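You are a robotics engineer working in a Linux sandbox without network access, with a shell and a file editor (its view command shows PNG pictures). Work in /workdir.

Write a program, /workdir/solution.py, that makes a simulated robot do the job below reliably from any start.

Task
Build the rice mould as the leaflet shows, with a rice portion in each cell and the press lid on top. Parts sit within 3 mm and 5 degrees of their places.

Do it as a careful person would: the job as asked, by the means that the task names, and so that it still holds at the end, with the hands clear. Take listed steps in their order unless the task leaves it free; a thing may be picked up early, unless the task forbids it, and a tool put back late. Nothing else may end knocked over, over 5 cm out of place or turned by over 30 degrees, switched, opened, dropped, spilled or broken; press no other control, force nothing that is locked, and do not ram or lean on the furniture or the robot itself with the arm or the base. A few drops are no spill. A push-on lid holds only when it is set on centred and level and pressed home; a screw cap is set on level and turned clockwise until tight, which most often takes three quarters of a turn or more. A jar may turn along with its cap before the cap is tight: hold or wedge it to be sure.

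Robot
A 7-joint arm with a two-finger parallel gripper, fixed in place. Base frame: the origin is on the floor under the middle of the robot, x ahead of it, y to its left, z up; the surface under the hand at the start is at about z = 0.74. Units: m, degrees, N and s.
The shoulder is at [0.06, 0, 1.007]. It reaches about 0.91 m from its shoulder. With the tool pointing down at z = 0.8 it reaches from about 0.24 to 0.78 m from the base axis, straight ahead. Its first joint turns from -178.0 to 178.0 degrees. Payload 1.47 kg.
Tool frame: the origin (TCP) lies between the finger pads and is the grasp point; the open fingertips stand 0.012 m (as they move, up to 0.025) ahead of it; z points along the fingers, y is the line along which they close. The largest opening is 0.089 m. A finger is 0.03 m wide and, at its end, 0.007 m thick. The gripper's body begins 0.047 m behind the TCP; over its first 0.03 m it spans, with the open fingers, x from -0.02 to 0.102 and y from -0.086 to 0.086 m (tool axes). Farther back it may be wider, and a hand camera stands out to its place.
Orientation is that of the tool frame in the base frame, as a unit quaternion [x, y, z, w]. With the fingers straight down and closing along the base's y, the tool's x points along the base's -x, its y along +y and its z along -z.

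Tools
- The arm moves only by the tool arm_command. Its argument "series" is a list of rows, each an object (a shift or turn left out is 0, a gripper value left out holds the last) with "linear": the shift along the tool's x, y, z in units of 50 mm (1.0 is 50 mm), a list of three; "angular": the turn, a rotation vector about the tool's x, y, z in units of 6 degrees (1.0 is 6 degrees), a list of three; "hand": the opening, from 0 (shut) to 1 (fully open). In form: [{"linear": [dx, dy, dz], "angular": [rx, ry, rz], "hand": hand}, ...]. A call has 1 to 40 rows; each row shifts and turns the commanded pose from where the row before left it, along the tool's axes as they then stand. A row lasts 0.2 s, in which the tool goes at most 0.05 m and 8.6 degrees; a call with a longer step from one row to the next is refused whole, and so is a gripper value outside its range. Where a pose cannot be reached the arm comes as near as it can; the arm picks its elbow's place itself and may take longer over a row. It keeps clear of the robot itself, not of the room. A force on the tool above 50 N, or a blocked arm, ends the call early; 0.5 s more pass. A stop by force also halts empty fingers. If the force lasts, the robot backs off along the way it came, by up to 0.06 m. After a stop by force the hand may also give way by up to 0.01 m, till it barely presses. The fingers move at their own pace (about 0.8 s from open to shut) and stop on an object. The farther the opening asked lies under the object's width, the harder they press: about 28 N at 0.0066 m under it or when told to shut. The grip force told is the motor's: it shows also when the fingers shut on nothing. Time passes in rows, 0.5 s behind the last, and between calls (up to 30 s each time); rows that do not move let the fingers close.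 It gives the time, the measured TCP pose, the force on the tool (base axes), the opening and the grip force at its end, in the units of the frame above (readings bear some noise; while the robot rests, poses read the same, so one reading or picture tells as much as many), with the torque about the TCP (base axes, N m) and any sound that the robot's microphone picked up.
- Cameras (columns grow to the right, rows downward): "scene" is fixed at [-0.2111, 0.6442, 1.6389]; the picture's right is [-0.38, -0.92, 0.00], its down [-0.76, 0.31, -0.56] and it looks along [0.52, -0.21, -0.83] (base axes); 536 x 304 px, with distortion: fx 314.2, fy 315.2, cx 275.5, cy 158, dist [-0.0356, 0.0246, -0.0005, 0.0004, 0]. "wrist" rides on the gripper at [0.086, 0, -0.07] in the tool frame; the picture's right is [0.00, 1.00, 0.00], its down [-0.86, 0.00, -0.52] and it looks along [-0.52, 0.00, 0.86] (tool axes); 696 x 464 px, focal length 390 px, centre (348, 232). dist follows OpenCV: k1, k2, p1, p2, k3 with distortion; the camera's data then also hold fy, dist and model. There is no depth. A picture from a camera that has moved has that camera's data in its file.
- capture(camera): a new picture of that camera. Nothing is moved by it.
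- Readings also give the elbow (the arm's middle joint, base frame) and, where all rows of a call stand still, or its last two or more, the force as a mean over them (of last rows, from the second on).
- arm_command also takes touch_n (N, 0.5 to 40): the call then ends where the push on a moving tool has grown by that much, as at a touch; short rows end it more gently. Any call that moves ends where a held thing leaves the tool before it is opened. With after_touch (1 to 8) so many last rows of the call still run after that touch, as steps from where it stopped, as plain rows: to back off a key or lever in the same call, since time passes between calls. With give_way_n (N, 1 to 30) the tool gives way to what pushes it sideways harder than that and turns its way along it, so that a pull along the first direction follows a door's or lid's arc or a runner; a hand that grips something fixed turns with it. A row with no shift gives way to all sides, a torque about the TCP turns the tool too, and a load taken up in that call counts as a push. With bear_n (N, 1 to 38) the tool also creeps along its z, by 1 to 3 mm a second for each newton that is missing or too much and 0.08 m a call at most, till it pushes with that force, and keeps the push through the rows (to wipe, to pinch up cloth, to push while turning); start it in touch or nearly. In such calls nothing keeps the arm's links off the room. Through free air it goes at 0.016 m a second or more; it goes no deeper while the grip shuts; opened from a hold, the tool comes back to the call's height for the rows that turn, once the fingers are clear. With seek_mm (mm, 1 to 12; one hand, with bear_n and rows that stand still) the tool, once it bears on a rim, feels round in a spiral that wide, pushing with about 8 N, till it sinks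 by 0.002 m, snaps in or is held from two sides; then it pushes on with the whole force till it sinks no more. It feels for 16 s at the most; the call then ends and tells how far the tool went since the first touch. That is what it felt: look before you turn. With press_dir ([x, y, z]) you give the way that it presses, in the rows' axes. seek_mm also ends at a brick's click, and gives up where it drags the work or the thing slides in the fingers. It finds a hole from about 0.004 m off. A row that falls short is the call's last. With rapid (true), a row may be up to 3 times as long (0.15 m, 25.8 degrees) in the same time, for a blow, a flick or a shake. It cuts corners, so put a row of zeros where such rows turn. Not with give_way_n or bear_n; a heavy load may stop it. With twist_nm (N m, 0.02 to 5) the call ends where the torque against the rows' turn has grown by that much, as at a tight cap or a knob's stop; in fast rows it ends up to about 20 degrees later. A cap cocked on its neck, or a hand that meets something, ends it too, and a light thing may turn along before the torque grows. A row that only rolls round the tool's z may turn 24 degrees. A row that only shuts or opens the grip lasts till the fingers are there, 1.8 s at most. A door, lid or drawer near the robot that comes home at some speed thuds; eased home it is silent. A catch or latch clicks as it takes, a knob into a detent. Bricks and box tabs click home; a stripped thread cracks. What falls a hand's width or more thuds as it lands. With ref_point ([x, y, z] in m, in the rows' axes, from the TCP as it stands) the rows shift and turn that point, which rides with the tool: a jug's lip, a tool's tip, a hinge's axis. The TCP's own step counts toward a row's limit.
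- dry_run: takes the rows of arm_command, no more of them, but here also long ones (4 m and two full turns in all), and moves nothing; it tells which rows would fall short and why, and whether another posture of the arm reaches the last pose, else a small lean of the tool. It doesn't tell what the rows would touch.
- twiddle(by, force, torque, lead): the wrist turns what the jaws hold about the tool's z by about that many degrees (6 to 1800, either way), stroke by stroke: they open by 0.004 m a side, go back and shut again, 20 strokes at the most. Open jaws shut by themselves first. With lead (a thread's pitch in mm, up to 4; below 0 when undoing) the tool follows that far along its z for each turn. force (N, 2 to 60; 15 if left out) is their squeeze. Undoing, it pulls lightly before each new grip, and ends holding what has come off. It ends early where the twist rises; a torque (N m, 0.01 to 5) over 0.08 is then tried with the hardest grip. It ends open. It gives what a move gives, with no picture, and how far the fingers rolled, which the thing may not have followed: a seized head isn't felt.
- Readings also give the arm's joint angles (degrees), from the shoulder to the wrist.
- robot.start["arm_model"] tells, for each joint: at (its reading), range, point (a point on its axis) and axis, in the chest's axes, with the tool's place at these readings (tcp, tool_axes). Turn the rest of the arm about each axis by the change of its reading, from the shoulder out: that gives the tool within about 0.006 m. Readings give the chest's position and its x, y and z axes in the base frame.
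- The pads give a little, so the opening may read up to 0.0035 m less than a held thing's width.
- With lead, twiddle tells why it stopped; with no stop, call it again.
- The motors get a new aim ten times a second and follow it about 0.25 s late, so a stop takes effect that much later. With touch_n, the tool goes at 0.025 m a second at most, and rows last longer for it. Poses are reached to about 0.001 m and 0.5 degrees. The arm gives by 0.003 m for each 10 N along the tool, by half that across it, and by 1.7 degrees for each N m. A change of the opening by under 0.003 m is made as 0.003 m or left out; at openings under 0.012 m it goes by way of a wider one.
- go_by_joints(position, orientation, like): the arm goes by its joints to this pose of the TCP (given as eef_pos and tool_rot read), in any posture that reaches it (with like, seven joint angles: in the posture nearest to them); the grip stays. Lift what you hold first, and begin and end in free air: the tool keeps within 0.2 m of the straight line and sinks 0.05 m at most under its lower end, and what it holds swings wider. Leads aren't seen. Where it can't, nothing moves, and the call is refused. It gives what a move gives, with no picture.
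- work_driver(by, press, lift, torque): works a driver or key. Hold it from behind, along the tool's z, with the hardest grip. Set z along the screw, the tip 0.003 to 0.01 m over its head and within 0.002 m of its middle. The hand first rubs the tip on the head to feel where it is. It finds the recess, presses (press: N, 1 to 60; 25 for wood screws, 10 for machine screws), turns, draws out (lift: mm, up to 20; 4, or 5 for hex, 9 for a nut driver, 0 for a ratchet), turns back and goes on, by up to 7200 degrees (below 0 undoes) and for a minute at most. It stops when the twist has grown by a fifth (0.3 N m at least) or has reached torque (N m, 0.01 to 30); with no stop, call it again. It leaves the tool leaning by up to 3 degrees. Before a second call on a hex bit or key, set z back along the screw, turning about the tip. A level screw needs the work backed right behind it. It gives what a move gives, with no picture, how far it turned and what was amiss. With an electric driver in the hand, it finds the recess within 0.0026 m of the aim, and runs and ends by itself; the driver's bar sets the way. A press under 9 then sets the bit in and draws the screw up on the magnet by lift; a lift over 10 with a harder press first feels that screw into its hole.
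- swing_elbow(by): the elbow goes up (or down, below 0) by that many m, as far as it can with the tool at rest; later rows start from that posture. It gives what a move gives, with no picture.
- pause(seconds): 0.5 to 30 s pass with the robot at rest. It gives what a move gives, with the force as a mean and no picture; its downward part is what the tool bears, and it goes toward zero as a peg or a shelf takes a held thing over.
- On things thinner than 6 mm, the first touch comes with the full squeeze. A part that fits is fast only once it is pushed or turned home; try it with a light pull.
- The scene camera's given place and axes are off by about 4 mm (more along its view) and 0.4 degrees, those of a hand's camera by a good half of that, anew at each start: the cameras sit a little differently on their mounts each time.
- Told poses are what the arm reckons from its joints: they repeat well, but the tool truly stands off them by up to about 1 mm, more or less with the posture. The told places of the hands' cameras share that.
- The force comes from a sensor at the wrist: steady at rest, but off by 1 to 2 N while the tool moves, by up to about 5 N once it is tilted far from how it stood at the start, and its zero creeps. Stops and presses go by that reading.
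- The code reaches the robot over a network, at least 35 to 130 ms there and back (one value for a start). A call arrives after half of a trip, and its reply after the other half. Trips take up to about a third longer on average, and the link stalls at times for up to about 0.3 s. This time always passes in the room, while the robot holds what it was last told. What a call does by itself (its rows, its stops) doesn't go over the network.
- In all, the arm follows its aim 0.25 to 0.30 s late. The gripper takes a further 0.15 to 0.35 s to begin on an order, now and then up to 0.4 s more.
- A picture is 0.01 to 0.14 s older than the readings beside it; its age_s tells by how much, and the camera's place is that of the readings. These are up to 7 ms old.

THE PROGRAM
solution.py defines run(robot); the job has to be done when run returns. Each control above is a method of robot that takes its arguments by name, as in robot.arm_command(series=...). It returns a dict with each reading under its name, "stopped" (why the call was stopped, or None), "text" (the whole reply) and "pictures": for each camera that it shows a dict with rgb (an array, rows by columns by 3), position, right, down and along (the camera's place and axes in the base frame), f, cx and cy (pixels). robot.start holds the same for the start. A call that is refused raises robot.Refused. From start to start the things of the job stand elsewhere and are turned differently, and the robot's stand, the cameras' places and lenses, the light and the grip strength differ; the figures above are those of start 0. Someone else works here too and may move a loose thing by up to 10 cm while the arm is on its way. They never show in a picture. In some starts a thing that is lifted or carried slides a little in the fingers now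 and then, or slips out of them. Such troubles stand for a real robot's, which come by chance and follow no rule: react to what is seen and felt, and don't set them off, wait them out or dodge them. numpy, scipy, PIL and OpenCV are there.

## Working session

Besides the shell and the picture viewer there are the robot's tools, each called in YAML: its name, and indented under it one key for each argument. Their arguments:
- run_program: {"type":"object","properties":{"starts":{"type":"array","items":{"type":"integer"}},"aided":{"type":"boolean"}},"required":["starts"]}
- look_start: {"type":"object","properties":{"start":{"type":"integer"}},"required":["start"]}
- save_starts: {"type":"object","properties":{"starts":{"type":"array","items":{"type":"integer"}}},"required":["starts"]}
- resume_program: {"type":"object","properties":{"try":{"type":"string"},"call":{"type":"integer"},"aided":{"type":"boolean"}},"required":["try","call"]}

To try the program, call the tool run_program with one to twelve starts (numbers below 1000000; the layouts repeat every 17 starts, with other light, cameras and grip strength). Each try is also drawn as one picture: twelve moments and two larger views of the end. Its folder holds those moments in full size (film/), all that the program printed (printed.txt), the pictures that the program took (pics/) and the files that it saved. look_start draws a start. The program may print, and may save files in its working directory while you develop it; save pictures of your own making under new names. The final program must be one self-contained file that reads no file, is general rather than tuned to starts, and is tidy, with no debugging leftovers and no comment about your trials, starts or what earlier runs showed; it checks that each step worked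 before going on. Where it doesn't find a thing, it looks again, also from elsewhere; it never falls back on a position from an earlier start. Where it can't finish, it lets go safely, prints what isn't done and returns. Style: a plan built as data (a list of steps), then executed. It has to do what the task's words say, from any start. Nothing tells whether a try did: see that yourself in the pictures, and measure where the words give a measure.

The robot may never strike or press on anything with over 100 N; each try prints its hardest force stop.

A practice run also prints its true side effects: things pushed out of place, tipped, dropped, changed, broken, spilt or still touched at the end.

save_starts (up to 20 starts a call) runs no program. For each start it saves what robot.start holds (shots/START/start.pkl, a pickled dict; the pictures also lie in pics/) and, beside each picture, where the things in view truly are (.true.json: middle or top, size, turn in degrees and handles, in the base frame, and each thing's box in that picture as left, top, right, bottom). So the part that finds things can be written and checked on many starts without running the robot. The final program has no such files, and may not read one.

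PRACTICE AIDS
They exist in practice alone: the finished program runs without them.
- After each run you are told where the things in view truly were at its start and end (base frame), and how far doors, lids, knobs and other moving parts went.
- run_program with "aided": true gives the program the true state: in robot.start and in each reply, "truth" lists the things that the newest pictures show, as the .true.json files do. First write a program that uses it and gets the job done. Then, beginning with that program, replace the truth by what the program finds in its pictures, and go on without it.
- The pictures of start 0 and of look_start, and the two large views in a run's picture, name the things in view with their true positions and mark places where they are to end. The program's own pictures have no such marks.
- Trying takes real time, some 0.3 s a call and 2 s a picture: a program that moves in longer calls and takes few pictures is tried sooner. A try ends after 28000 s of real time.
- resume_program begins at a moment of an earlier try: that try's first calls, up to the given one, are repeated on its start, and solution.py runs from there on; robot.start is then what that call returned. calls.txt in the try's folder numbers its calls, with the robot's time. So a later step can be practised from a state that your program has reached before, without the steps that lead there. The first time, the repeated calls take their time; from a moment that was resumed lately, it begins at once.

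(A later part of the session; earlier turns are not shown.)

```bash
cd /workdir; cat src/30_view.py src/40_find.py
```

```text
# ---------------------------------------------------------------- pictures and edge fitting

def camera_frame(picture):
    frame = np.eye(4)
    axes = np.column_stack([picture["right"], picture["down"], picture["along"]])
    frame[:3, :3], frame[:3, 3] = Rotation.from_matrix(axes).as_matrix(), picture["position"]
    return frame


def ramp(value, low, high):
    return np.clip((value - low) / (high - low), 0, 1)


class View:
    """A wrist picture with the table's colour cast taken out, and the pixels that the fingers leave free."""

    def __init__(self, picture, correction, opening):
        self.told = camera_frame(picture)
        self.tool = self.told @ inverse(MOUNT)
        self.camera = self.told @ correction
        self.focal, self.centre = picture["f"], np.array([picture["cx"], picture["cy"]]) - 0.5
        rgb = np.asarray(picture["rgb"], np.float32)
        some = rgb[::4, ::4].reshape(-1, 3) + 1
        grey = some[(some.min(1) > 0.78 * some.max(1)) & (some.min(1) > 50) & (some.max(1) < 245)]
        if len(grey) < 300:
            grey = np.full((1, 3), 128, np.float32)
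        self.rgb = rgb / np.median(grey / grey.mean(1, keepdims=True), axis=0)
        self.grey = float(np.median(grey))
        covered = np.zeros(rgb.shape[:2], np.uint8)
        for frame, half in finger_boxes(self.tool, opening):
            self.paint(covered, box_corners(frame, half))
        for sign in (-1, 1):
            link = [(x, sign * y, z) for x in (-0.02, 0.02) for y, z in
                    ((opening / 2 + 0.02, fingertip(opening) - 0.045), (opening / 2 + 0.035, -0.05), (0.02, -0.05))]
            self.paint(covered, apply(self.tool, link))
        self.free = cv2.dilate(covered, np.ones((9, 9), np.uint8)) == 0
        self.free[:2], self.free[-2:], self.free[:, :2], self.free[:, -2:] = False, False, False, False

    def project(self, points):
        local = apply(inverse(self.camera), points)
        return self.centre + self.focal * local[..., :2] / np.maximum(local[..., 2:], 1e-3)

    def ground(self, pixels, height):
        """Where the rays through these pixels meet a level plane."""
        flat = (np.asarray(pixels, float) - self.centre) / self.focal
        rays = np.concatenate([flat, np.ones_like(flat[..., :1])], -1) @ self.camera[:3, :3].T
        return self.camera[:3, 3] + rays * (height - self.camera[2, 3]) / np.minimum(rays[..., 2:], -0.05)

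    def paint(self, mask, points):
        hull = cv2.convexHull(np.clip(self.project(points), -5000, 5000).round().astype(np.int32))
        cv2.fillConvexPoly(mask, hull, 1)

    def without(self, parts, margin=0.001):
        """The same view with the pixels of these parts left out."""
        covered = np.zeros(self.free.shape, np.uint8)
        for frame, half in (box for part in parts for box in part.boxes()):
            corners = box_corners(frame, half + margin)
            inside = np.linspace(corners[:4], corners[4:], 30).reshape(-1, 3)
            inside = inside[apply(inverse(self.camera), inside)[:, 2] > 0.02]
            if len(inside):
                self.paint(covered, inside)
        other = copy.copy(self)
        other.free = self.free & (covered == 0)
        return other

    def sample(self, image, pixels):
        pixels = np.asarray(pixels, np.float32)
        grid = pixels.reshape(len(pixels), -1, 2)
        out = cv2.remap(image, grid[..., 0], grid[..., 1], cv2.INTER_LINEAR, borderMode=cv2.BORDER_REPLICATE)
        return out.reshape(pixels.shape[:-1] + image.shape[2:])

    def shows(self, points, boxes=()):
        """Which points lie in the free picture with none of the boxes in front of them."""
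        pixel = np.clip(self.project(points).round(), 0, np.array(self.free.shape[::-1]) - 1).astype(int)
        seen = self.free[pixel[..., 1], pixel[..., 0]]
        for frame, half in boxes:
            eye = apply(inverse(frame), self.camera[:3, 3])
            rays = apply(inverse(frame), points) - eye + 1e-9
            near, far = (-half - eye) / rays, (half - eye) / rays
            enter, leave = np.minimum(near, far).max(-1), np.maximum(near, far).min(-1)
            seen &= ~((enter < leave) & (enter < 0.995) & (leave > 0))
        return seen

    def colour(self, kind):
        """How much each pixel looks like that kind of part, from 0 to 1."""
        smooth = cv2.GaussianBlur(self.rgb, (0, 0), 1.0) + 4
        red, green, blue = np.log(smooth).transpose(2, 0, 1)
        warm, yellow, light = red - green, green - blue, smooth.mean(2) / self.grey
        if kind.endswith("divider"):
            like = ramp(-warm, 0.04, 0.14) * ramp(yellow, 0.0, 0.06)
        elif kind in ("base", "lid"):
            like = ramp(warm, 0.1, 0.22) * ramp(-warm, -0.8, -0.65) * ramp(yellow / np.maximum(warm, 0.1), 0.2, 0.45)
        elif kind == "rice":
            like = ramp(warm, -0.15, -0.08) * ramp(-warm, -0.3, -0.15) * ramp(warm + yellow, 0.03, 0.1) * ramp(light, 0.4, 0.8)
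        elif kind == "rack":
            like = ramp(yellow, 0.12, 0.25) * ramp(yellow - warm, -0.02, 0.1)
        else:
            like = ramp(light, 0.95, 1.3) * ramp(-np.abs(warm), -0.2, -0.12) * ramp(-np.abs(yellow), -0.3, -0.2)
        return like.astype(np.float32)


class Scan:
    """Edge strength along short lines across each visible edge point of a part."""

    STEP = 0.5

    def __init__(self, view, part, others, reach):
        points = EDGES[part.kind]
        eye = apply(inverse(part.frame), view.camera[:3, 3]) - points["at"]
        face, side = (points["face"] * eye).sum(1) > 0, (points["side"] * eye).sum(1) > 0
        points = points[np.where(points["outline"], face != side, face)]
        boxes = [(frame, half + 0.0025) for other in others for frame, half in other.boxes()] + part.boxes()[1:2]
        points = points[view.shows(apply(part.frame, points["at"]), boxes)]
        self.points, self.view = points, view
        if len(points) < 4:
            return
        to_camera = inverse(view.camera) @ part.frame
        local = apply(to_camera, points["at"])
        pixel = view.centre + view.focal * local[:, :2] / local[:, 2:]
        # Pixel shift per shift of the point, in the camera's axes.
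        slope = np.concatenate([np.tile(np.eye(2), (len(local), 1, 1)), -(local[:, :2] / local[:, 2:])[..., None]], 2)
        slope *= (view.focal / local[:, 2])[:, None, None]
        along = np.einsum("nij,nj->ni", slope, points["along"] @ to_camera[:3, :3].T)
        along /= np.linalg.norm(along, axis=1, keepdims=True) + 1e-9
        across = along[:, ::-1] * (1, -1)
        outward = (points["side"] + points["face"] * points["outline"][:, None]) @ to_camera[:3, :3].T
        across *= np.where(np.einsum("ni,nij,nj->n", across, slope, outward) < 0, -1, 1)[:, None]
        pull = np.einsum("ni,nij->nj", across, slope)
        pixel += across * (points["round"] * np.linalg.norm(pull, axis=1))[:, None]
        self.scale = float(np.median(view.focal / local[:, 2]))
        in_part = pull @ to_camera[:3, :3]
        self.by_part = np.hstack([in_part, np.radians(np.cross(points["at"], in_part))])
        self.by_camera = -np.hstack([pull, np.radians(np.cross(local, pull))])
        span = np.ceil(min(reach * self.scale, 90) + 6)
        self.offsets = np.arange(-span, span + 0.1, self.STEP)
        line = pixel[:, None] + self.offsets[:, None] * across[:, None]
        rgb = sum(view.sample(view.rgb, line + shift * along[:, None]) for shift in (-1, 0, 1)) / 3
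        change = gaussian_filter1d(rgb, 1.3, axis=1, order=1) / self.STEP
        logs = np.log(gaussian_filter1d(rgb, 1.5, axis=1) + 8)
        red, green, blue = (np.roll(logs, 4, axis=1) - np.roll(logs, -4, axis=1)).transpose(2, 0, 1)
        browner, lighter = ramp(red - blue, 0.03, 0.15), ramp((red + green + blue) / 3, 0.0, 0.06)
        gates = np.stack([browner, ramp(green - red, 0.03, 0.15), lighter, (1 + lighter) / 2, (1 + browner) / 2])
        self.sharp = np.linalg.norm(change, axis=2) / np.sqrt(3)
        self.strength = self.sharp * gates[points["look"], np.arange(len(points))]
        self.strength *= view.sample(view.free.astype(np.float32), line) > 0.99
        self.strength[:, :4] = self.strength[:, -4:] = 0

    def scores(self, changes, slack):
        """How well the edges match after each of these changes of the part's pose."""
        good = self.strength / (self.strength + 5) * self.points["weight"][:, None]
        good = maximum_filter1d(good, 2 * int(slack * self.scale / self.STEP) + 1, axis=1)
        index = (changes @ self.by_part.T - self.offsets[0]) / self.STEP
        index = np.clip(index.round().astype(int), 0, len(self.offsets) - 1)
        return good[np.arange(len(good)), index].sum(1)

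    def nearest(self, window):
        """The offset of the best edge within the window, in pixels, and how far it is trusted."""
        peak = (self.sharp >= np.roll(self.sharp, 1, 1)) & (self.sharp > np.roll(self.sharp, -1, 1))
        liking = self.strength * peak * np.exp(-0.5 * (self.offsets / window) ** 2) * (np.abs(self.offsets) <= 1.5 * window)
        best, row = np.clip(liking.argmax(1), 1, len(self.offsets) - 2), np.arange(len(liking))
        before, at, after = (self.sharp[row, best + k] for k in (-1, 0, 1))
        offset = self.offsets[best] + self.STEP * np.clip(0.5 * (before - after) / np.minimum(before - 2 * at + after, -1e-6), -1, 1)
        trust = ramp(self.strength[row, best], 1.5, 5.0) * (liking[row, best] > 0)
        return np.where(trust > 0, offset, 0.0), trust

    def matching(self):
        """How surely each point lies on an edge in the picture."""
        slack = max(1.3, 0.0006 * self.scale)
        offsets, trust = self.nearest(1.2 * slack)
        return trust * (np.abs(offsets) < slack)


def scans_of(views, part, others, reach):
    scans = [Scan(view, part, others, reach) for view in views]
    return [scan for scan in scans if len(scan.points) >= 4]


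def robust_step(rows, offsets, trust, spread, moved, window):
    """Least-squares change that cancels the offsets, held to the starting point by the spread of each unknown."""
    free = spread > 0
    step, weights = np.zeros(len(spread)), trust.copy()
    for _ in range(4):
        weighted = rows[:, free] * spread[free] * weights[:, None]
        normal = weighted.T @ (rows[:, free] * spread[free]) + np.eye(free.sum())
        step[free] = spread[free] * np.linalg.solve(normal, weighted.T @ offsets - moved[free] / spread[free])
        weights = trust / (1 + ((offsets - rows @ step) / (0.3 * window)) ** 2) ** 2
    return step


# How far a part's pose may give in a fit: shifts along and turns about its x, y and z.
LEVEL = (0.01, 0.01, 0, 0, 0, 3.0)
LOOSE = (0.01, 0.01, 0.005, 0.4, 0.4, 3.0)


def match(views, part, others=()):
    """The share of the part's visible edges that lie on edges in the pictures."""
    scans = scans_of(views, part, others, 0)
    if not scans:
        return 0.0
    weights = np.concatenate([scan.points["weight"] for scan in scans])
    return float((weights * np.concatenate([scan.matching() for scan in scans])).sum() / max(weights.sum(), 30))


def fit(views, part, others=(), reach=0.004, spread=LEVEL, search=(0, 1, 5)):
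    """Move the part onto its edges in the pictures. Returns the share of its visible edges that then match.

    A grid over the pose components named by search, as wide as reach, comes first; then all
    components with a spread above zero are refined.
    """
    arm = max(SIZE[part.kind]) / 2
    grid = np.array(list(itertools.product(np.linspace(-1, 1, 13), repeat=len(search))))
    while reach > 0.0012:
        scans = scans_of(views, part, others, 2 * reach)
        if not scans:
            return 0.0
        changes = np.zeros((len(grid), 6))
        changes[:, search] = grid * reach
        changes[:, 3:] = np.degrees(changes[:, 3:] / arm)
        scores = sum(scan.scores(changes, reach / 10) for scan in scans) * (1 - 0.01 * (grid ** 2).sum(1))
        best = changes[scores.argmax()]
        part.frame = part.frame @ pose(best[:3], best[3:])
        reach /= 3
    moved = np.zeros(6)
    for window in (4.0, 3.0, 2.0, 1.5, 1.5):
        scans = scans_of(views, part, others, 0)
        if not scans:
            return 0.0
        offsets, trust = (np.concatenate(found) for found in zip(*[scan.nearest(window) for scan in scans]))
        weights = np.concatenate([scan.points["weight"] for scan in scans])
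        step = robust_step(np.vstack([scan.by_part for scan in scans]), offsets, trust * weights,
                           np.array(spread, float), moved, window)
        part.frame, moved = part.frame @ pose(step[:3], step[3:]), moved + step
    return match(views, part, others)


def slide_of(view, kind, middle, half, rounding, ends, spread):
    """How far a part that is seen end-on has slid along its x and z, from where its colour ends in the picture.

    The frame middle lies in the part's middle, half is its half length and height, and ends picks the near
    lower corner (1) and the far upper corner (-1). Returns the shift in that frame, or None if an end is not seen.
    """
    eye = apply(inverse(middle), view.camera[:3, 3]) * (1, 0, 1)
    colour, steps = view.colour(kind), np.arange(-0.024, 0.02, 0.0002)
    rows, misses = [np.array([X, Z]) * 0.0003 / np.array(spread)[:, None]], [0.0, 0.0]
    for end in ends:
        corner = end * (np.sign(eye[0]) * (half[0] - rounding) * X - (half[1] - rounding) * Z)
        outward = np.cross(corner - eye, Y) / np.linalg.norm(corner - eye)
        outward *= np.sign(outward @ corner)
        line = corner + (rounding + steps)[:, None, None] * outward + np.array([-0.0006, 0, 0.0006])[:, None] * Y
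        pixels = view.project(apply(middle, line))
        inside = np.all((pixels > 1) & (pixels < np.array(colour.shape[::-1]) - 2), axis=(1, 2))
        filled = gaussian_filter1d(view.sample(colour, pixels).mean(1), 3) > 0.5
        runs = np.flatnonzero(filled[:-1] & ~filled[1:] & inside[1:] & (np.convolve(filled, np.ones(10))[:len(steps) - 1] > 9))
        if not len(runs):
            return None
        last = steps[runs[np.abs(steps[runs]).argmin() if kind == "rice" else -1]]
        change = np.linalg.norm(gaussian_filter1d(view.sample(view.rgb, pixels).mean(1), 2, axis=0, order=1), axis=1)
        rows.append(outward[None])
        misses.append(steps[(change * (np.abs(steps - last) < 0.0015)).argmax()])
    return np.linalg.lstsq(np.vstack(rows), np.array(misses), rcond=None)[0]


def divider_slide(view, divider, ends, spread):
    length, _, height = SIZE["divider"]
    return slide_of(view, "divider", divider.frame @ pose(-Z * height / 2), (length / 2, height / 2), 0.0007, ends, spread)


def calibrate(views, base):
    """The camera's offset from its told place, from pictures of the base at several turns of the hand."""
    spread = np.array([0.004] * 3 + [0.4] * 3 + list(LEVEL))
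    marks = np.array([(x, y, 0) for x, y in rectangle(GROOVE_LENGTH / 2, SIZE["base"][1])])
    alone = [Part("base", base.frame) for _ in views]
    for view, part in zip(views, alone):
        view.camera = view.told
        if fit([view], part, reach=0.015, spread=LOOSE) < 0.7:
            raise Trouble("the base is not where it was")
    pixels = [view.project(apply(part.frame, marks)) for view, part in zip(views, alone)]
    start, free = base.frame, spread > 0

    def misses(scaled):
        change = np.zeros(12)
        change[free] = scaled * spread[free]
        base.frame = start @ pose(change[6:9], change[9:])
        for view in views:
            view.camera = view.told @ pose(change[:3], change[3:6])
        return np.r_[np.ravel([view.project(apply(base.frame, marks)) for view in views]) - np.ravel(pixels), 0.5 * scaled]

    moved = np.zeros(12)
    first = least_squares(misses, np.zeros(free.sum())).x
    misses(first)
    moved[free] = first * spread[free]
    correction = pose(moved[:3], moved[3:6])
    for window in (3.0, 2.0, 1.5, 1.5):
        scans = scans_of(views, base, (), 0)
        offsets, trust = (np.concatenate(found) for found in zip(*[scan.nearest(window) for scan in scans]))
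        step = robust_step(np.vstack([np.hstack([scan.by_camera, scan.by_part]) for scan in scans]),
                           offsets, trust, spread, moved, window)
        correction, moved = correction @ pose(step[:3], step[3:6]), moved + step
        base.frame = base.frame @ pose(step[6:9], step[9:])
        for view in views:
            view.camera = view.told @ correction
    if min(match([view], base) for view in views) < 0.6:
        raise Trouble("the pictures of the base do not agree")
    return correction

# ---------------------------------------------------------------- finding parts anywhere in a picture

class Overhead:
    """A picture spread out on a level plane, as if seen from straight above."""

    def __init__(self, view, height, grain):
        rows, columns = view.free.shape
        border = view.ground([(0, 0), (columns, 0), (0, rows), (columns, rows)], height)[:, :2]
        eye = view.camera[:2, 3]
        self.low = np.maximum(border.min(0), eye - 0.5)
        high = np.minimum(border.max(0), eye + 0.5)
        xs, ys = (np.arange(a, max(b, a + 2 * grain), grain) for a, b in zip(self.low, high))
        points = np.stack([*np.meshgrid(xs, ys), np.full((len(ys), len(xs)), height)], -1)
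        self.pixels, self.view, self.grain = view.project(points), view, grain
        self.free = self.spread(view.free.astype(np.float32)) > 0.99

    def spread(self, image):
        return self.view.sample(image, self.pixels)

    def place(self, column, row):
        return self.low + self.grain * np.array([column, row])


def candidates(view, kind, height, count):
    """Level poses at which the outline of the part's top face lies best on edges of the part's colour."""
    plan = Overhead(view, height, 0.002)
    rgb = cv2.GaussianBlur(plan.spread(cv2.GaussianBlur(view.rgb, (0, 0), 0.8)), (0, 0), 0.6)
    dx, dy = (cv2.Sobel(rgb, cv2.CV_32F, *order) / 8 for order in ((1, 0), (0, 1)))
    cosine, sine = (dx * dx - dy * dy).sum(2), 2 * (dx * dy).sum(2)
    strength = np.hypot(cosine, sine)
    weight = cv2.dilate(plan.spread(view.colour(kind) * view.free), np.ones((5, 5))) * cv2.erode(plan.free.astype(np.uint8), np.ones((5, 5)))
    if not weight.any():
        return []
    cosine, sine = (weight * part / (strength + 60) for part in (cosine, sine))
    points = OUTLINES[kind]
    half = int(np.hypot(*SIZE[kind][:2]) / 2 / plan.grain) + 4
    best, best_yaw = np.zeros(weight.shape, np.float32), np.zeros(weight.shape)
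    for yaw in np.arange(0, 180, 2.0):
        turned = pose(turn=(0, 0, yaw))
        cell = (apply(turned, points["at"])[:, :2] / plan.grain).round().astype(int) + half
        side = apply(turned, points["side"])
        score = 0
        for image, share in ((cosine, side[:, 0] ** 2 - side[:, 1] ** 2), (sine, 2 * side[:, 0] * side[:, 1])):
            kernel = np.zeros((2 * half + 1,) * 2, np.float32)
            np.add.at(kernel, (cell[:, 1], cell[:, 0]), share * points["weight"])
            score = score + cv2.filter2D(image, -1, cv2.GaussianBlur(kernel, (0, 0), 0.7), borderType=cv2.BORDER_CONSTANT)
        best_yaw[score > best] = yaw
        best = np.maximum(best, score)
    best /= points["weight"].sum()
    found = []
    while len(found) < count and best.max() > 0.12:
        row, column = np.unravel_index(best.argmax(), best.shape)
        found.append(level(*plan.place(column, row), height, best_yaw[row, column]))
        along = np.array([np.cos(np.radians(best_yaw[row, column])), np.sin(np.radians(best_yaw[row, column]))]) * 15
        ends = [tuple(int(v) for v in np.array([column, row]) + sign * along) for sign in (-1, 1)]
        cv2.line(best, *ends, 0, 7)
    return found


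def colour_share(view, part):
    """How much of the part's top face shows the part's colour, and how much of that face is in view."""
    length, width, _ = SIZE[part.kind]
    face = np.array([(a * length, b * width, 0) for a in np.linspace(-0.46, 0.46, 17) for b in (-0.2, 0.0, 0.25)])
    points = apply(part.frame, face)
    seen = view.shows(points)
    if not seen.any():
        return 0.0, 0.0
    return float(view.sample(view.colour(part.kind), view.project(points[seen])).mean()), float(seen.mean())


def slots_show(view, wall):
    """How much darker the wall's slots are than its top beside them."""
    at = np.array([(x, (SLOT_DEPTH - SIZE["wall"][1]) / 2, 0) for x in SLOT_X])
    points = apply(wall.frame, np.stack([at - 0.008 * X, at, at + 0.008 * X], 1))
    seen = view.shows(points).all(1)
    if not seen.any():
        return 0.0
    light = view.sample(view.rgb, view.project(points[seen])).mean(2)
    return float(np.median(np.abs(np.log(light[:, [0, 2]].mean(1) / (light[:, 1] + 1)))))


def ends_match(view, part, others=()):
    """How many of the part's two ends lie on an edge in the picture; none if one in view does not."""
    scan = Scan(view, part, others, 0)
    if len(scan.points) < 4:
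        return 0
    across = np.abs(scan.points["along"][:, 1]) > 0.9
    ends = [across & (sign * scan.points["at"][:, 0] > min(SIZE[part.kind][0], GROOVE_LENGTH) / 2 - 0.002) for sign in (-1, 1)]
    shares = [scan.matching()[end].mean() for end in ends if end.sum() >= 2]
    return len(shares) if min(shares, default=0) > 0.3 else 0


def dividers_in(rack):
    return [Part("divider", rack.frame @ level(x, 0, 0.030, 90)) for x in RACK_X]


def search(view, kind, floor=TABLE, others=()):
    """All parts of that kind that stand at this height in the picture, the surest first, as (quality, part)."""
    found = []
    for frame in candidates(view, kind, floor + SIZE[kind][2] + LID_PADS * (kind == "lid"), 10 if kind.endswith("wall") else 4):
        for start in (frame, frame @ HALF_TURN) if kind == "wall" else (frame,):
            part = Part(kind, start)
            hidden_by = list(others) + (dividers_in(part) if kind == "rack" else [])
            quality = fit([view], part, hidden_by, reach=0.012, spread=LOOSE)
            share, in_view = colour_share(view, part)
            if kind == "wall":
                quality *= ramp(slots_show(view, part), 0.03, 0.12)
            ends = ends_match(view, part, hidden_by)
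            if quality > 0.65 and share > 0.6 and in_view > 0.55 and ends and abs(part.frame[2, 3] - frame[2, 3]) < 0.012:
                part.frame = level(*part.frame[:2, 3], frame[2, 3], yaw_of(part.frame))
                found.append((quality * (0.3 + 0.4 * in_view + 0.15 * ends), part))
    return distinct(found)


def distinct(found):
    """The surest of each group of findings that overlap."""
    kept = []
    for quality, part in sorted(found, key=lambda item: -item[0]):
        length, width, _ = SIZE[part.kind]
        offsets = [np.abs((inverse(other.frame) @ part.frame)[:2, 3]) for _, other in kept]
        if not any(dx < 0.8 * length and dy < max(0.75 * width, 0.022) for dx, dy in offsets):
            kept.append((quality, part))
    return kept


def rice_blobs(view, height):
    """Masks of the pale, yellowish patches in the picture; a patch as large as several portions is split."""
    smooth = cv2.GaussianBlur(view.rgb, (0, 0), 1.0) + 4
    red, green, blue = np.log(smooth).transpose(2, 0, 1)
    pale = (red - green < 0.3) & (red - green > -0.12) & (red - blue > 0.06) & (green - blue < 0.33)
    mask = (pale & (smooth[..., 1] > 0.5 * view.grey) & view.free).astype(np.uint8)
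    size = 2 * int(0.004 * view.focal / (view.camera[2, 3] - height)) + 1
    disc = cv2.getStructuringElement(cv2.MORPH_ELLIPSE, (size, size))
    mask = cv2.morphologyEx(cv2.morphologyEx(mask, cv2.MORPH_CLOSE, np.ones((3, 3))), cv2.MORPH_OPEN, disc)
    for contour in cv2.findContours(mask, cv2.RETR_EXTERNAL, cv2.CHAIN_APPROX_NONE)[0]:
        area = cv2.contourArea(view.ground(contour[:, 0], height)[:, :2].astype(np.float32) * 1000)
        blob = cv2.drawContours(np.zeros_like(mask), [contour], 0, 1, -1)
        if 700 < area <= 2700:
            yield blob, disc
        elif 2700 < area < 5200:
            rows, columns = np.nonzero(blob)
            points = view.ground(np.column_stack([columns, rows]), height)[:, :2]
            along = (points - points.mean(0)) @ np.linalg.eigh(np.cov(points.T))[1][:, 1]
            for side in (along < 0, along >= 0):
                half = np.zeros_like(mask)
                half[rows[side], columns[side]] = 1
                yield half, disc


def search_rice(view, height=TABLE + 0.020):
    """Rice portions that lie free and whole in this picture, as (quality, part)."""
    light = view.rgb.mean(2)
    grain = np.abs(cv2.GaussianBlur(light, (0, 0), 0.7) - cv2.GaussianBlur(light, (0, 0), 2.5))
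    found = []
    for blob, disc in rice_blobs(view, height):
        outline = view.ground(cv2.convexHull(cv2.findNonZero(blob))[:, 0], height)
        moments = cv2.moments(outline[:, :2].astype(np.float32) * 1000)
        middle = np.array([moments["m10"] / moments["m00"] / 1000, moments["m01"] / moments["m00"] / 1000, height])
        ray = middle - view.camera[:3, 3]
        # The portion's height stretches its outline along the line of sight.
        lean = ray[:2] / ray[2]
        extent = np.array([[moments["mu20"], moments["mu11"]], [moments["mu11"], moments["mu02"]]]) / moments["m00"]
        values, axes = np.linalg.eigh(extent - 75 * np.outer(lean, lean))
        whole = view.free[cv2.dilate(blob, np.ones((5, 5))) > 0].all()
        inner = cv2.erode(blob, disc) > 0
        if not (whole and inner.any() and 45 < values[0] < 130 and 125 < values[1] < 290):
            continue
        red, green, _ = np.median(view.rgb[inner], axis=0)
        if np.median(grain[inner]) > 1.3 and red < 1.13 * green and green > 0.8 * view.grey:
            frame = level(*middle[:2], height + SIZE["rice"][2] / 2, np.degrees(np.arctan2(axes[1, 1], axes[0, 1])))
            found.append((1 / (1 + lean @ lean), Part("rice", frame)))
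    return found


def stands_in(views, divider):
    """Whether every picture that shows the divider's place in the rack is green there."""
    points = apply(divider.frame, [(x, 0, z) for x in np.linspace(-0.025, 0.025, 6) for z in (-0.004, -0.012, -0.02)])
    shares = []
    for view in views:
        seen = view.shows(points)
        if seen.mean() > 0.5:
            shares.append(view.sample(cv2.dilate(view.colour("divider"), np.ones((9, 9))), view.project(points[seen])).mean())
    return min(shares, default=1.0) > 0.8


def stray_green(view, known):
    """Points on the table under the green patches in the picture that no known divider accounts for."""
    mask = ((view.colour("divider") > 0.9) & view.without(known, 0.004).free).astype(np.uint8)
    contours = cv2.findContours(cv2.morphologyEx(mask, cv2.MORPH_OPEN, np.ones((3, 3))), cv2.RETR_EXTERNAL, cv2.CHAIN_APPROX_NONE)[0]
    outlines = [view.ground(contour[:, 0], TABLE + 0.02) for contour in contours]
    return [outline.mean(0) for outline in outlines if 350 < cv2.contourArea(outline[:, :2].astype(np.float32) * 1000) < 5000]


def locate_stray(views, known, others, near):
    """The pose of a fallen divider near that point: the one that puts its whole face on green in all pictures."""
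    masks = [cv2.GaussianBlur(np.where(view.free, view.colour("divider") * np.where(view.without(known).free, 1, 0.6), 0.6)
                              .astype(np.float32), (0, 0), 1.5) for view in views]
    face = np.array([(x, y, 0) for x in np.linspace(-0.032, 0.032, 7) for y in np.linspace(-0.019, 0.019, 5)])
    random = np.random.default_rng(0)
    turns = Rotation.from_quat(random.normal(size=(30000, 4)))
    middles = near + random.normal(size=(30000, 3)) * (0.012, 0.012, 0.02)
    for spread in np.geomspace(0.008, 0.0004, 16):
        points = np.einsum("nij,kj->nki", turns.as_matrix(), face) + middles[:, None]
        scores = np.mean([view.sample(mask, view.project(points)).mean(1) for view, mask in zip(views, masks)], axis=0)
        best = np.argsort(np.maximum(TABLE - points[..., 2].min(1), 0) * 50 - scores)[:150]
        frame = pose(middles[best[0]], turns[best[0]].as_rotvec(degrees=True))
        steps = np.r_[np.zeros((150, 6)), random.normal(size=(150 * 39, 6)) * spread]
        turns, middles = Rotation.from_rotvec(steps[:, 3:] / 0.025) * turns[np.tile(best, 40)], middles[np.tile(best, 40)] + steps[:, :3]
    part = Part("flat divider", (frame if frame[2, 2] > 0 else frame @ DOWN) @ pose((0, 0, SIZE["flat divider"][2] / 2)))
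    quality = fit(views, part, others, reach=0, spread=(0.002,) * 3 + (3.0,) * 3)
    note("  stray %.2f %.2f" % (scores.max(), quality), show(part.frame), "lean %.0f" % lean_of(part.frame))  #dev
    return part if scores.max() > 0.7 and quality > 0.4 else None
```

```bash
cd /workdir; cat src/50_arm.py src/60_bench.py
```

```text
# ---------------------------------------------------------------- the arm

class Joints:
    """The arm's own model, to choose postures with the elbow up and to tell what is in reach."""

    def __init__(self, start):
        model = start["arm_model"]
        chest = np.array(start["chest position"])
        self.zero, self.limits = np.radians(model["at"]), np.array(model["range"])
        self.axes = np.array(model["axis"]) / np.linalg.norm(model["axis"], axis=1, keepdims=True)
        self.points = np.array(model["point"]) + chest
        self.tool = pose(np.array(model["tcp"]) + chest)
        self.tool[:3, :3] = Rotation.from_matrix(np.array(model["tool_axes"]).T).as_matrix()
        self.shoulder = self.points[1]
        self.full_stretch = np.linalg.norm(np.diff(self.points[[1, 3, 5]], axis=0), axis=1).sum()
        wrist = apply(inverse(self.tool), self.points[5])
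        self.flange, self.wrist_step = -wrist[2], np.hypot(*wrist[:2])

    def forward(self, angles):
        turns = Rotation.from_rotvec(self.axes * (angles - self.zero)[:, None]).as_matrix()
        frame, axes, points = np.eye(4), [], []
        for turn, axis, point in zip(turns, self.axes, self.points):
            axes.append(frame[:3, :3] @ axis)
            points.append(apply(frame, point))
            joint = np.eye(4)
            joint[:3, :3], joint[:3, 3] = turn, point - turn @ point
            frame = frame @ joint
        return frame @ self.tool, np.array(axes), np.array(points)

    def bearing(self, point):
        return np.degrees(np.arctan2(point[1] - self.shoulder[1], point[0] - self.shoulder[0]))

    def radius(self, point):
        return float(np.linalg.norm(point[:2] - self.shoulder[:2]))

    def at(self, bearing, radius, height):
        return np.array([*(self.shoulder[:2] + radius * level(0, 0, 0, bearing)[:2, 0]), height])

    def wrist(self, tool):
        """About where the wrist joint is with the tool at that pose."""
        flange = apply(tool, (0, 0, -self.flange))
        toward = self.shoulder - flange
        toward -= tool[:3, 2] * (toward @ tool[:3, 2])
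        return flange + self.wrist_step * toward / np.linalg.norm(toward)

    def wrist_boxes(self, tool):
        middles = [apply(tool, (0, 0, -0.14)), apply(tool, (0, 0, -0.2)), self.wrist(tool)]
        return [(pose(middle), np.full(3, 0.05)) for middle in middles]

    def near_enough(self, target):
        """A quick test of whether the wrist can come near enough for this pose."""
        return np.linalg.norm(self.wrist(target) - self.shoulder) < self.full_stretch - 0.006

    def solve(self, target, swing):
        """Joint angles for the pose with the third joint at swing, or None if there are none with some margin."""
        bearing = self.bearing(target[:3, 3])
        angles = np.radians([bearing - swing, 10, swing, 90, 0, 75, wrap(bearing - yaw_of(target))])
        for _ in range(40):
            tool, axes, points = self.forward(angles)
            miss = np.r_[target[:3, 3] - tool[:3, 3], 0.3 * np.radians(turn_of(target @ inverse(tool)))]
            if np.linalg.norm(miss) < 1e-4:
                degrees = np.degrees(angles)
                degrees[6] = wrap(degrees[6])
                inside = np.all((degrees > self.limits[:, 0] + 8) & (degrees < self.limits[:, 1] - 8))
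                bent = np.linalg.norm(points[5] - self.shoulder) < self.full_stretch - 0.006
                return degrees if inside and bent else None
            slopes = np.vstack([np.cross(axes, tool[:3, 3] - points).T, 0.3 * axes.T])
            slopes[:, 2] = 0
            step = slopes.T @ np.linalg.solve(slopes @ slopes.T + 1e-4 * np.eye(6), miss)
            angles = angles + step * min(1.0, 0.4 / (np.abs(step).max() + 1e-9))
        return None

    def posture(self, target):
        for swing in (0, 30, -30, 60, -60) if self.near_enough(target) else ():
            angles = self.solve(target, swing)
            if angles is not None:
                return angles
        return None

    def strain(self, *targets):
        """A cost for poses near the end of the last joint's range; infinite if one is out of reach."""
        postures = [self.posture(target) for target in targets]
        if any(angles is None for angles in postures):
            return np.inf
        return sum(abs(angles[2]) + abs(angles[6]) / 20 + max(0.0, abs(angles[6]) - 130) for angles in postures)


class Arm:
    """Moves the tool and keeps track of the commanded pose, which each row builds on."""

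    def __init__(self, robot):
        self.robot, self.joints = robot, Joints(robot.start)
        self.reading = robot.start
        self.aim = self.measured()
        self.correction = np.eye(4)
        self.offsets = [self.aim[:3, 3] - (camera_frame(robot.start["pictures"]["wrist"]) @ inverse(MOUNT))[:3, 3]]
        self.settled = True
        CLOCK[0] = self  #dev

    def measured(self):
        frame = pose(self.reading["eef_pos"])
        frame[:3, :3] = Rotation.from_quat(self.reading["tool_rot"]).as_matrix()
        return frame

    @property
    def offset(self):
        """The steady difference between the arm's own coordinates and those of its camera."""
        return pose(np.mean(self.offsets, axis=0))

    @property
    def tool(self):
        return inverse(self.offset) @ self.measured()

    @property
    def goal(self):
        return inverse(self.offset) @ self.aim

    @property
    def opening(self):
        return self.reading["grip_width"]

    def run_rows(self, rows, aims, **options):
        """Send rows. Returns why they were cut short, or None."""
        before = self.aim
        self.reading = self.robot.arm_command(series=rows, **options)
        if self.reading["stopped"] and "as was asked" not in self.reading["stopped"]:  #dev
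            note("STOPPED", self.reading["stopped"], self.reading["eef_pos"], self.opening)  #dev
        if "sound" in self.reading["text"]:  #dev
            note("SOUND", [l for l in self.reading["text"].splitlines() if "sound" in l])  #dev
        self.settled, stopped = False, self.reading["stopped"]
        self.aim = aims[-1]
        if stopped or "bear_n" in options:
            now = self.measured()
            self.aim = now
            if stopped and "as was asked" in stopped:
                line = np.array([before] + aims)[:, :3, 3]
                line = np.concatenate([np.linspace(a, b, 40) for a, b in zip(line, line[1:])])
                nearest = np.linalg.norm(line - now[:3, 3], axis=1).argmin()
                self.aim = aims[nearest // 40].copy()
                self.aim[:3, 3] = line[nearest]
        return stopped

    def move(self, *targets, step=0.04, turn=7.0, opening=None, rest=0, **options):
        """Go through these tool poses in straight lines, step metres and turn degrees a row at most."""
        aims, last = [], self.aim
        for target in targets:
            target = self.offset @ target
            change = inverse(last) @ target
            count = int(np.ceil(max(np.linalg.norm(change[:3, 3]) / step, np.linalg.norm(turn_of(change)) / turn) - 1e-6))
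            aims += [last @ pose(change[:3, 3] * k / count, turn_of(change) * k / count) for k in range(1, count + 1)]
            last = target
        aims += [last] * max(rest, opening is not None and not aims and abs(opening - self.opening) > 0.003)
        for first in range(0, len(aims), 40):
            batch = aims[first:first + 40]
            changes = [inverse(a) @ b for a, b in zip([self.aim] + batch, batch)]
            rows = [{"linear": (c[:3, 3] / 0.05).tolist(), "angular": (turn_of(c) / 6).tolist()} for c in changes]
            if opening is not None:
                rows[0]["hand"] = min(opening / FULL_OPENING, 1.0)
            stopped = self.run_rows(rows, batch, **options)
            if stopped:
                return stopped
        self.settled = self.settled or rest >= 2
        return None

    def grip(self, opening):
        """Drive the fingers to that opening. A finger that nudges the part first may cut the order short."""
        for _ in range(3):
            if not self.run_rows([{"hand": min(opening / FULL_OPENING, 1.0)}], [self.aim]):
                return

    def swing(self, target):
        """Go to the pose by the joints, into the posture with the elbow up. Returns why it was cut short, or None."""
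        aim = self.offset @ target
        angles = self.joints.posture(aim)
        if angles is None:
            raise Trouble("a pose is out of reach")
        try:
            self.reading = self.robot.go_by_joints(position=aim[:3, 3].tolist(), like=angles.tolist(),
                                                   orientation=Rotation.from_matrix(aim[:3, :3]).as_quat().tolist())
        except self.robot.Refused:
            note("SWING REFUSED")  #dev
            floor = min(self.goal[2, 3], target[2, 3]) + 0.02
            way = [self.joints.forward(np.radians(between))[0] for between in np.linspace(self.reading["joint angles"], angles, 12)]
            return self.move(*[raised(tool, max(0.0, floor - tool[2, 3])) for tool in way[1:-1]], target, step=0.03)
        self.settled, self.aim = False, self.measured() if self.reading["stopped"] else aim
        if self.reading["stopped"] or "sound" in self.reading["text"]:  #dev
            note("SWING STOPPED", self.reading["eef_pos"], [l for l in self.reading["text"].splitlines() if "sound" in l])  #dev
        return self.reading["stopped"]

    def rest(self):
        """Let the arm come to rest in free air, and go on from where it truly stands."""
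        if not self.settled:
            self.reading, self.settled = self.robot.pause(seconds=0.5), True
        if np.linalg.norm((self.aim - self.measured())[:3, 3]) > 0.0008:
            self.aim = self.measured()

    def look(self):
        self.rest()
        reply = self.robot.capture(camera="wrist")
        self.truth = reply.get("truth")  #dev
        view = View(reply["pictures"]["wrist"], self.correction, self.opening)
        self.offsets.append(self.measured()[:3, 3] - view.tool[:3, 3])
        return view


# ---------------------------------------------------------------- the work table

def place_of(kind, index):
    """Where the leaflet puts a part, in the frame of the base."""
    height = MOULD_TOP - BASE_TOP
    if kind == "wall":
        return level(0, 0, 0, 180 * index) @ level(0, GROOVE_Y, height, 0)
    if kind == "divider":
        return level(SLOT_X[index], 0, height, 90)
    if kind == "rice":
        return level(CELL_X[index], 0, SIZE["rice"][2], 90)
    return level(0, 0, height + SIZE["lid"][2], 0)


class Bench:
    """What is known to lie where, and the moves and looks that the steps are made of."""

    def __init__(self, robot):
        self.arm = Arm(robot)
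        self.joints = self.arm.joints
        scene = robot.start["pictures"]["scene"]
        eye, along = np.array(scene["position"]), np.array(scene["along"])
        self.ahead = self.joints.bearing(eye + along * (TABLE - eye[2]) / along[2])
        self.base = None
        self.loose = []
        self.built = {}
        self.held = None
        self.grasp = None
        self.taken_at = None
        self.tries_in_hand = 0

    def standing(self, but=None):
        """All parts known to be on the table or in the mould."""
        parts = [part for part in self.loose if part is not but]
        if self.base:
            parts += [self.base] + [Part(kind, self.base.frame @ frame) for (kind, _), frame in self.built.items()]
        return parts

    def obstacles(self, but=None):
        return [box for part in self.standing(but) for box in part.boxes()]

    def carried(self, tool):
        return [Part(self.held.kind, tool @ self.held.frame)] if self.held else []

    def spare(self, name):
        return [part for part in self.loose if part.name == name]

    def missing(self, name):
        """How many parts of that name are not built in yet."""
        return COUNT[name] - sum(kind == name for kind, _ in self.built)

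    def place(self, kind, index):
        """Where a part has to go. A divider goes by the slots of the walls as they stand."""
        if kind != "divider":
            return self.base.frame @ place_of(kind, index)
        ends = [apply(self.base.frame @ self.built["wall", side], (x, SLOT_DEPTH - SIZE["wall"][1] / 2, 0))
                for side, x in enumerate((SLOT_X[index], -SLOT_X[index]))]
        return level(*(ends[0] + ends[1]) / 2, np.degrees(np.arctan2(*(ends[0] - ends[1])[1::-1])))

    def walls_lean(self):
        """Whether the tops of the two walls stand farther apart or closer than the grooves allow."""
        return not self.missing("wall") and abs(self.built["wall", 0][1, 3] - self.built["wall", 1][1, 3] - 2 * GROOVE_Y) > 0.0035

    # Moving

    def above(self, tool):
        """The pose raised until the hand and its load pass over everything."""
        boxes = hand_boxes(tool, 0.03) + [box for part in self.carried(tool) for box in part.boxes()]
        top = max([MOULD_TOP] + [box_corners(*box)[:, 2].max() for box in self.obstacles()])
        return raised(tool, max(0.0, top + 0.03 - lowest(boxes)))

    def drawn_in(self, tool):
        """The pose drawn back from the leaflet, which stands behind the parts."""
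        point = tool[:3, 3]
        if point[2] > 1.08:
            return tool
        inside = self.joints.at(self.joints.bearing(point), min(self.joints.radius(point), 0.6), point[2])
        return pose(inside - point) @ tool

    def fly(self, target, opening=None):
        """Go to the pose over the top of everything."""
        here = self.arm.goal
        if gap(here, target) < 0.11 and np.linalg.norm(turn_of(inverse(here) @ target)) < 25:
            return self.go(self.above(here), self.above(target), target, opening=opening)
        self.go(self.above(here), self.drawn_in(self.above(here)), opening=opening)
        stopped = self.arm.swing(self.drawn_in(self.above(target)))
        if stopped:
            raise Trouble("a move was stopped: " + stopped)
        self.go(self.above(target), target)

    def go(self, *targets, **options):
        """Move through free air."""
        stopped = self.arm.move(*targets, step=0.03 if self.held else 0.04, **options)
        if stopped:
            raise Trouble("a move was stopped: " + stopped)

    # Looking

    def camera_at(self, bearing, radius, height, lean):
        """The tool pose with the camera at that place round the robot and the hand leaning outwards."""
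        return pose(self.joints.at(bearing, radius, height), (0, 0, bearing)) @ DOWN @ pose(turn=(0, lean, 0)) @ pose(-MOUNT[:3, 3])

    def camera_over(self, point, height=1.12):
        """A tool pose from which the surroundings of a point on the table are in view."""
        distance = self.joints.radius(point)
        radius = np.clip(distance - 0.03, 0.36, 0.62)
        return self.camera_at(self.joints.bearing(point), radius, height, 24 + np.degrees(np.arctan2(distance - radius, height - TABLE)))

    def look_round(self, point, stands):
        """Pictures of a point, one for each turn of the hand, distance of the camera and lean."""
        views = []
        for turn, distance, lean in stands:
            hand = level(0, 0, 0, turn) @ DOWN @ pose(turn=(0, lean, 0)) @ pose(turn=turn_of(MOUNT))
            tools = [pose(point, (0, 0, self.joints.bearing(point))) @ pose(turn=(0, -outward, 0)) @ hand
                     @ pose((0, 0.03, -distance)) @ inverse(MOUNT) for outward in (0, 12, 24, 36)]
            self.fly(min(tools, key=lambda tool: self.joints.posture(tool) is None), opening=FULL_OPENING)
            views.append(self.arm.look())
        return views

    def sweep(self, near=None):
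        """Pictures of the table from more and more places, the first one from over the point near."""
        tools = [self.camera_at(self.ahead + turn, *ring) for *ring, turns in SURVEY for turn in turns]
        for tool in ([] if near is None else [self.camera_over(near)]) + tools:
            self.fly(tool, opening=None if self.held else FULL_OPENING)
            view = self.arm.look()
            yield view.without(self.carried(view.tool))

    def findings(self, view, name):
        if name == "base" and self.built:
            walls = search(view, "wall", MOULD_TOP - SIZE["wall"][2])
            found = [(quality, Part(name, wall.frame @ inverse(place_of("wall", index))))
                     for quality, wall in walls for index in (0, 1) if ("wall", index) in self.built]
            return [(quality, base) for quality, base in found
                    if abs(wrap(yaw_of(base.frame) - yaw_of(self.base.frame))) < 90 and colour_share(view, base)[0] > 0.15]
        found = search_rice(view) if name == "rice" else search(view, name)
        if name == "wall" and len(found) < self.missing(name):
            found += [(0.9 * quality, flat) for quality, flat in search(view, "flat wall")
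                      if quality > 0.85 and not any(flat.covers(wall.frame[:3, 3], 0.012) for _, wall in found)]
        boards = [part for part in self.standing() if part.kind in ("base", "rack") and part.kind != name]
        return [(quality, part) for quality, part in found if not any(board.covers(part.frame[:3, 3], -0.01) for board in boards)]

    def survey(self, wanted, near=None):
        """Look over the table until these numbers of parts are found."""
        found = {name: [] for name in wanted}
        unsure = list(wanted)
        for view in self.sweep(near):
            for name in unsure:
                found[name] = distinct(found[name] + self.findings(view, name))
            unsure = [name for name in wanted if sum(quality > 0.75 for quality, _ in found[name]) < wanted[name]]
            if not unsure:
                break
        note("survey", {k: [(round(float(q), 2), p.kind) if p.flat else round(float(q), 2) for q, p in v] for k, v in found.items()})  #dev
        return [part for name in wanted for _, part in found[name][:self.missing(name)]]

    def restock(self, wanted, near=None):
        """Forget where the parts of these names were, and find them anew."""
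        self.loose = [part for part in self.loose if part.name not in wanted]
        self.loose += self.survey(wanted, near)

    def find_dividers(self, near):
        """See which dividers stand in the rack, and whether one has fallen near that point or anywhere else."""
        views = self.look_round(np.array([*near[:2], TABLE + 0.02]), ROUND_A_STRAY)
        racks = [rack for rack in self.spare("rack") if gap(rack.frame, pose(near)) < 0.25]
        if not self.spare("rack") or any(fit(views, rack, dividers_in(rack), reach=0.012) < 0.55 for rack in racks):
            self.restock({"rack": 1}, near)
            racks = self.spare("rack")
            for rack in racks:
                views = self.look_round(rack.frame[:3, 3], ROUND_A_STRAY)
                fit(views, rack, dividers_in(rack), reach=0.012)
        self.loose = [part for part in self.loose if part.name != "divider" or not (part.flat or racks)]
        self.loose += [divider for rack in racks for divider in dividers_in(rack) if stands_in(views, divider)]
        note("  in rack", len(self.spare("divider")), "of", self.missing("divider"))  #dev
        if len(self.spare("divider")) >= self.missing("divider") or self.add_stray(views, near, 0.05):
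            return
        known = [part for part in self.standing() if part.name == "divider"]
        tried = []
        for view in itertools.chain(views[-1:], self.sweep(near)):
            for point in stray_green(view, known):
                if self.joints.radius(point) < 0.8 and all(np.linalg.norm(point - other) > 0.05 for other in tried):
                    tried.append(point)
                    if self.add_stray(self.look_round(point, ROUND_A_STRAY), point, 0.06):
                        return

    def add_stray(self, views, near, within):
        """Measure a fallen divider that lies near the point in these pictures. False if there is none."""
        known = [part for part in self.standing() if part.name == "divider"]
        points = [point for view in views for point in stray_green(view, known) if np.linalg.norm((point - near)[:2]) < within]
        stray = points and locate_stray(views, known, self.standing(), np.mean(points, axis=0))
        if not stray:
            return False
        middle = stray.frame[:3, 3]
        for floor in [TABLE] + [part.frame[2, 3] for part in self.standing() if part.covers(middle)]:
            if lean_of(stray.frame) < 6 and abs(middle[2] - floor - SIZE[stray.kind][2]) < 0.003:
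                stray.frame = level(*middle[:2], floor + SIZE[stray.kind][2], yaw_of(stray.frame))
        self.loose.append(stray)
        return True

    def look_again(self, name, near):
        """Find anew the parts of that name that are not built in yet."""
        if name == "divider":
            self.find_dividers(near)
        else:
            self.restock({name: min(self.missing(name), 3)}, near)

    def track(self, view, reach=0.004):
        """Bring the poses of the base and of the walls in it up to date. False if they are not there."""
        walls = {index: Part(kind, self.base.frame @ frame) for (kind, index), frame in self.built.items() if kind == "wall"}
        load, base = self.carried(view.tool), Part("base", self.base.frame)
        qualities = [fit([view], wall, load, reach) for wall in walls.values()]
        implied = [inverse(base.frame) @ wall.frame @ inverse(place_of("wall", index)) for index, wall in walls.items()]
        if len(walls) == 2:
            base.frame = base.frame @ level(*sum(implied)[:2, 3] / 2, 0, (yaw_of(implied[0]) + yaw_of(implied[1])) / 2)
            qualities.append(float(np.all(np.abs(implied[0] - implied[1])[:2, 3] < (0.004, 0.012))))
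        elif walls:
            if gap(implied[0], np.eye(4)) > 0.002:
                base.frame = base.frame @ implied[0]
            fit([view], base, load + list(walls.values()), 0.002, spread=(0, 0.002, 0, 0, 0, 0.3), search=(1,))
        else:
            qualities.append(fit([view], base, load, reach))
        note("  track", np.round(qualities, 2), show(inverse(self.base.frame) @ base.frame), *map(show, implied))  #dev
        if min(qualities) < 0.6:
            return False
        self.base = base
        for index, wall in walls.items():
            self.built["wall", index] = inverse(base.frame) @ wall.frame
        return True

    def follow_base(self, view):
        """Track the base in a close picture; if it has been moved, find it again."""
        if self.track(view) or self.track(view, reach=0.012):
            return
        for base in self.survey({"base": 1}, near=self.base.frame[:3, 3]):
            turned = abs(wrap(yaw_of(base.frame) - yaw_of(self.base.frame))) > 90
            self.base = Part("base", base.frame @ HALF_TURN if turned else base.frame)
        raise Trouble("the base is not where it was")
```

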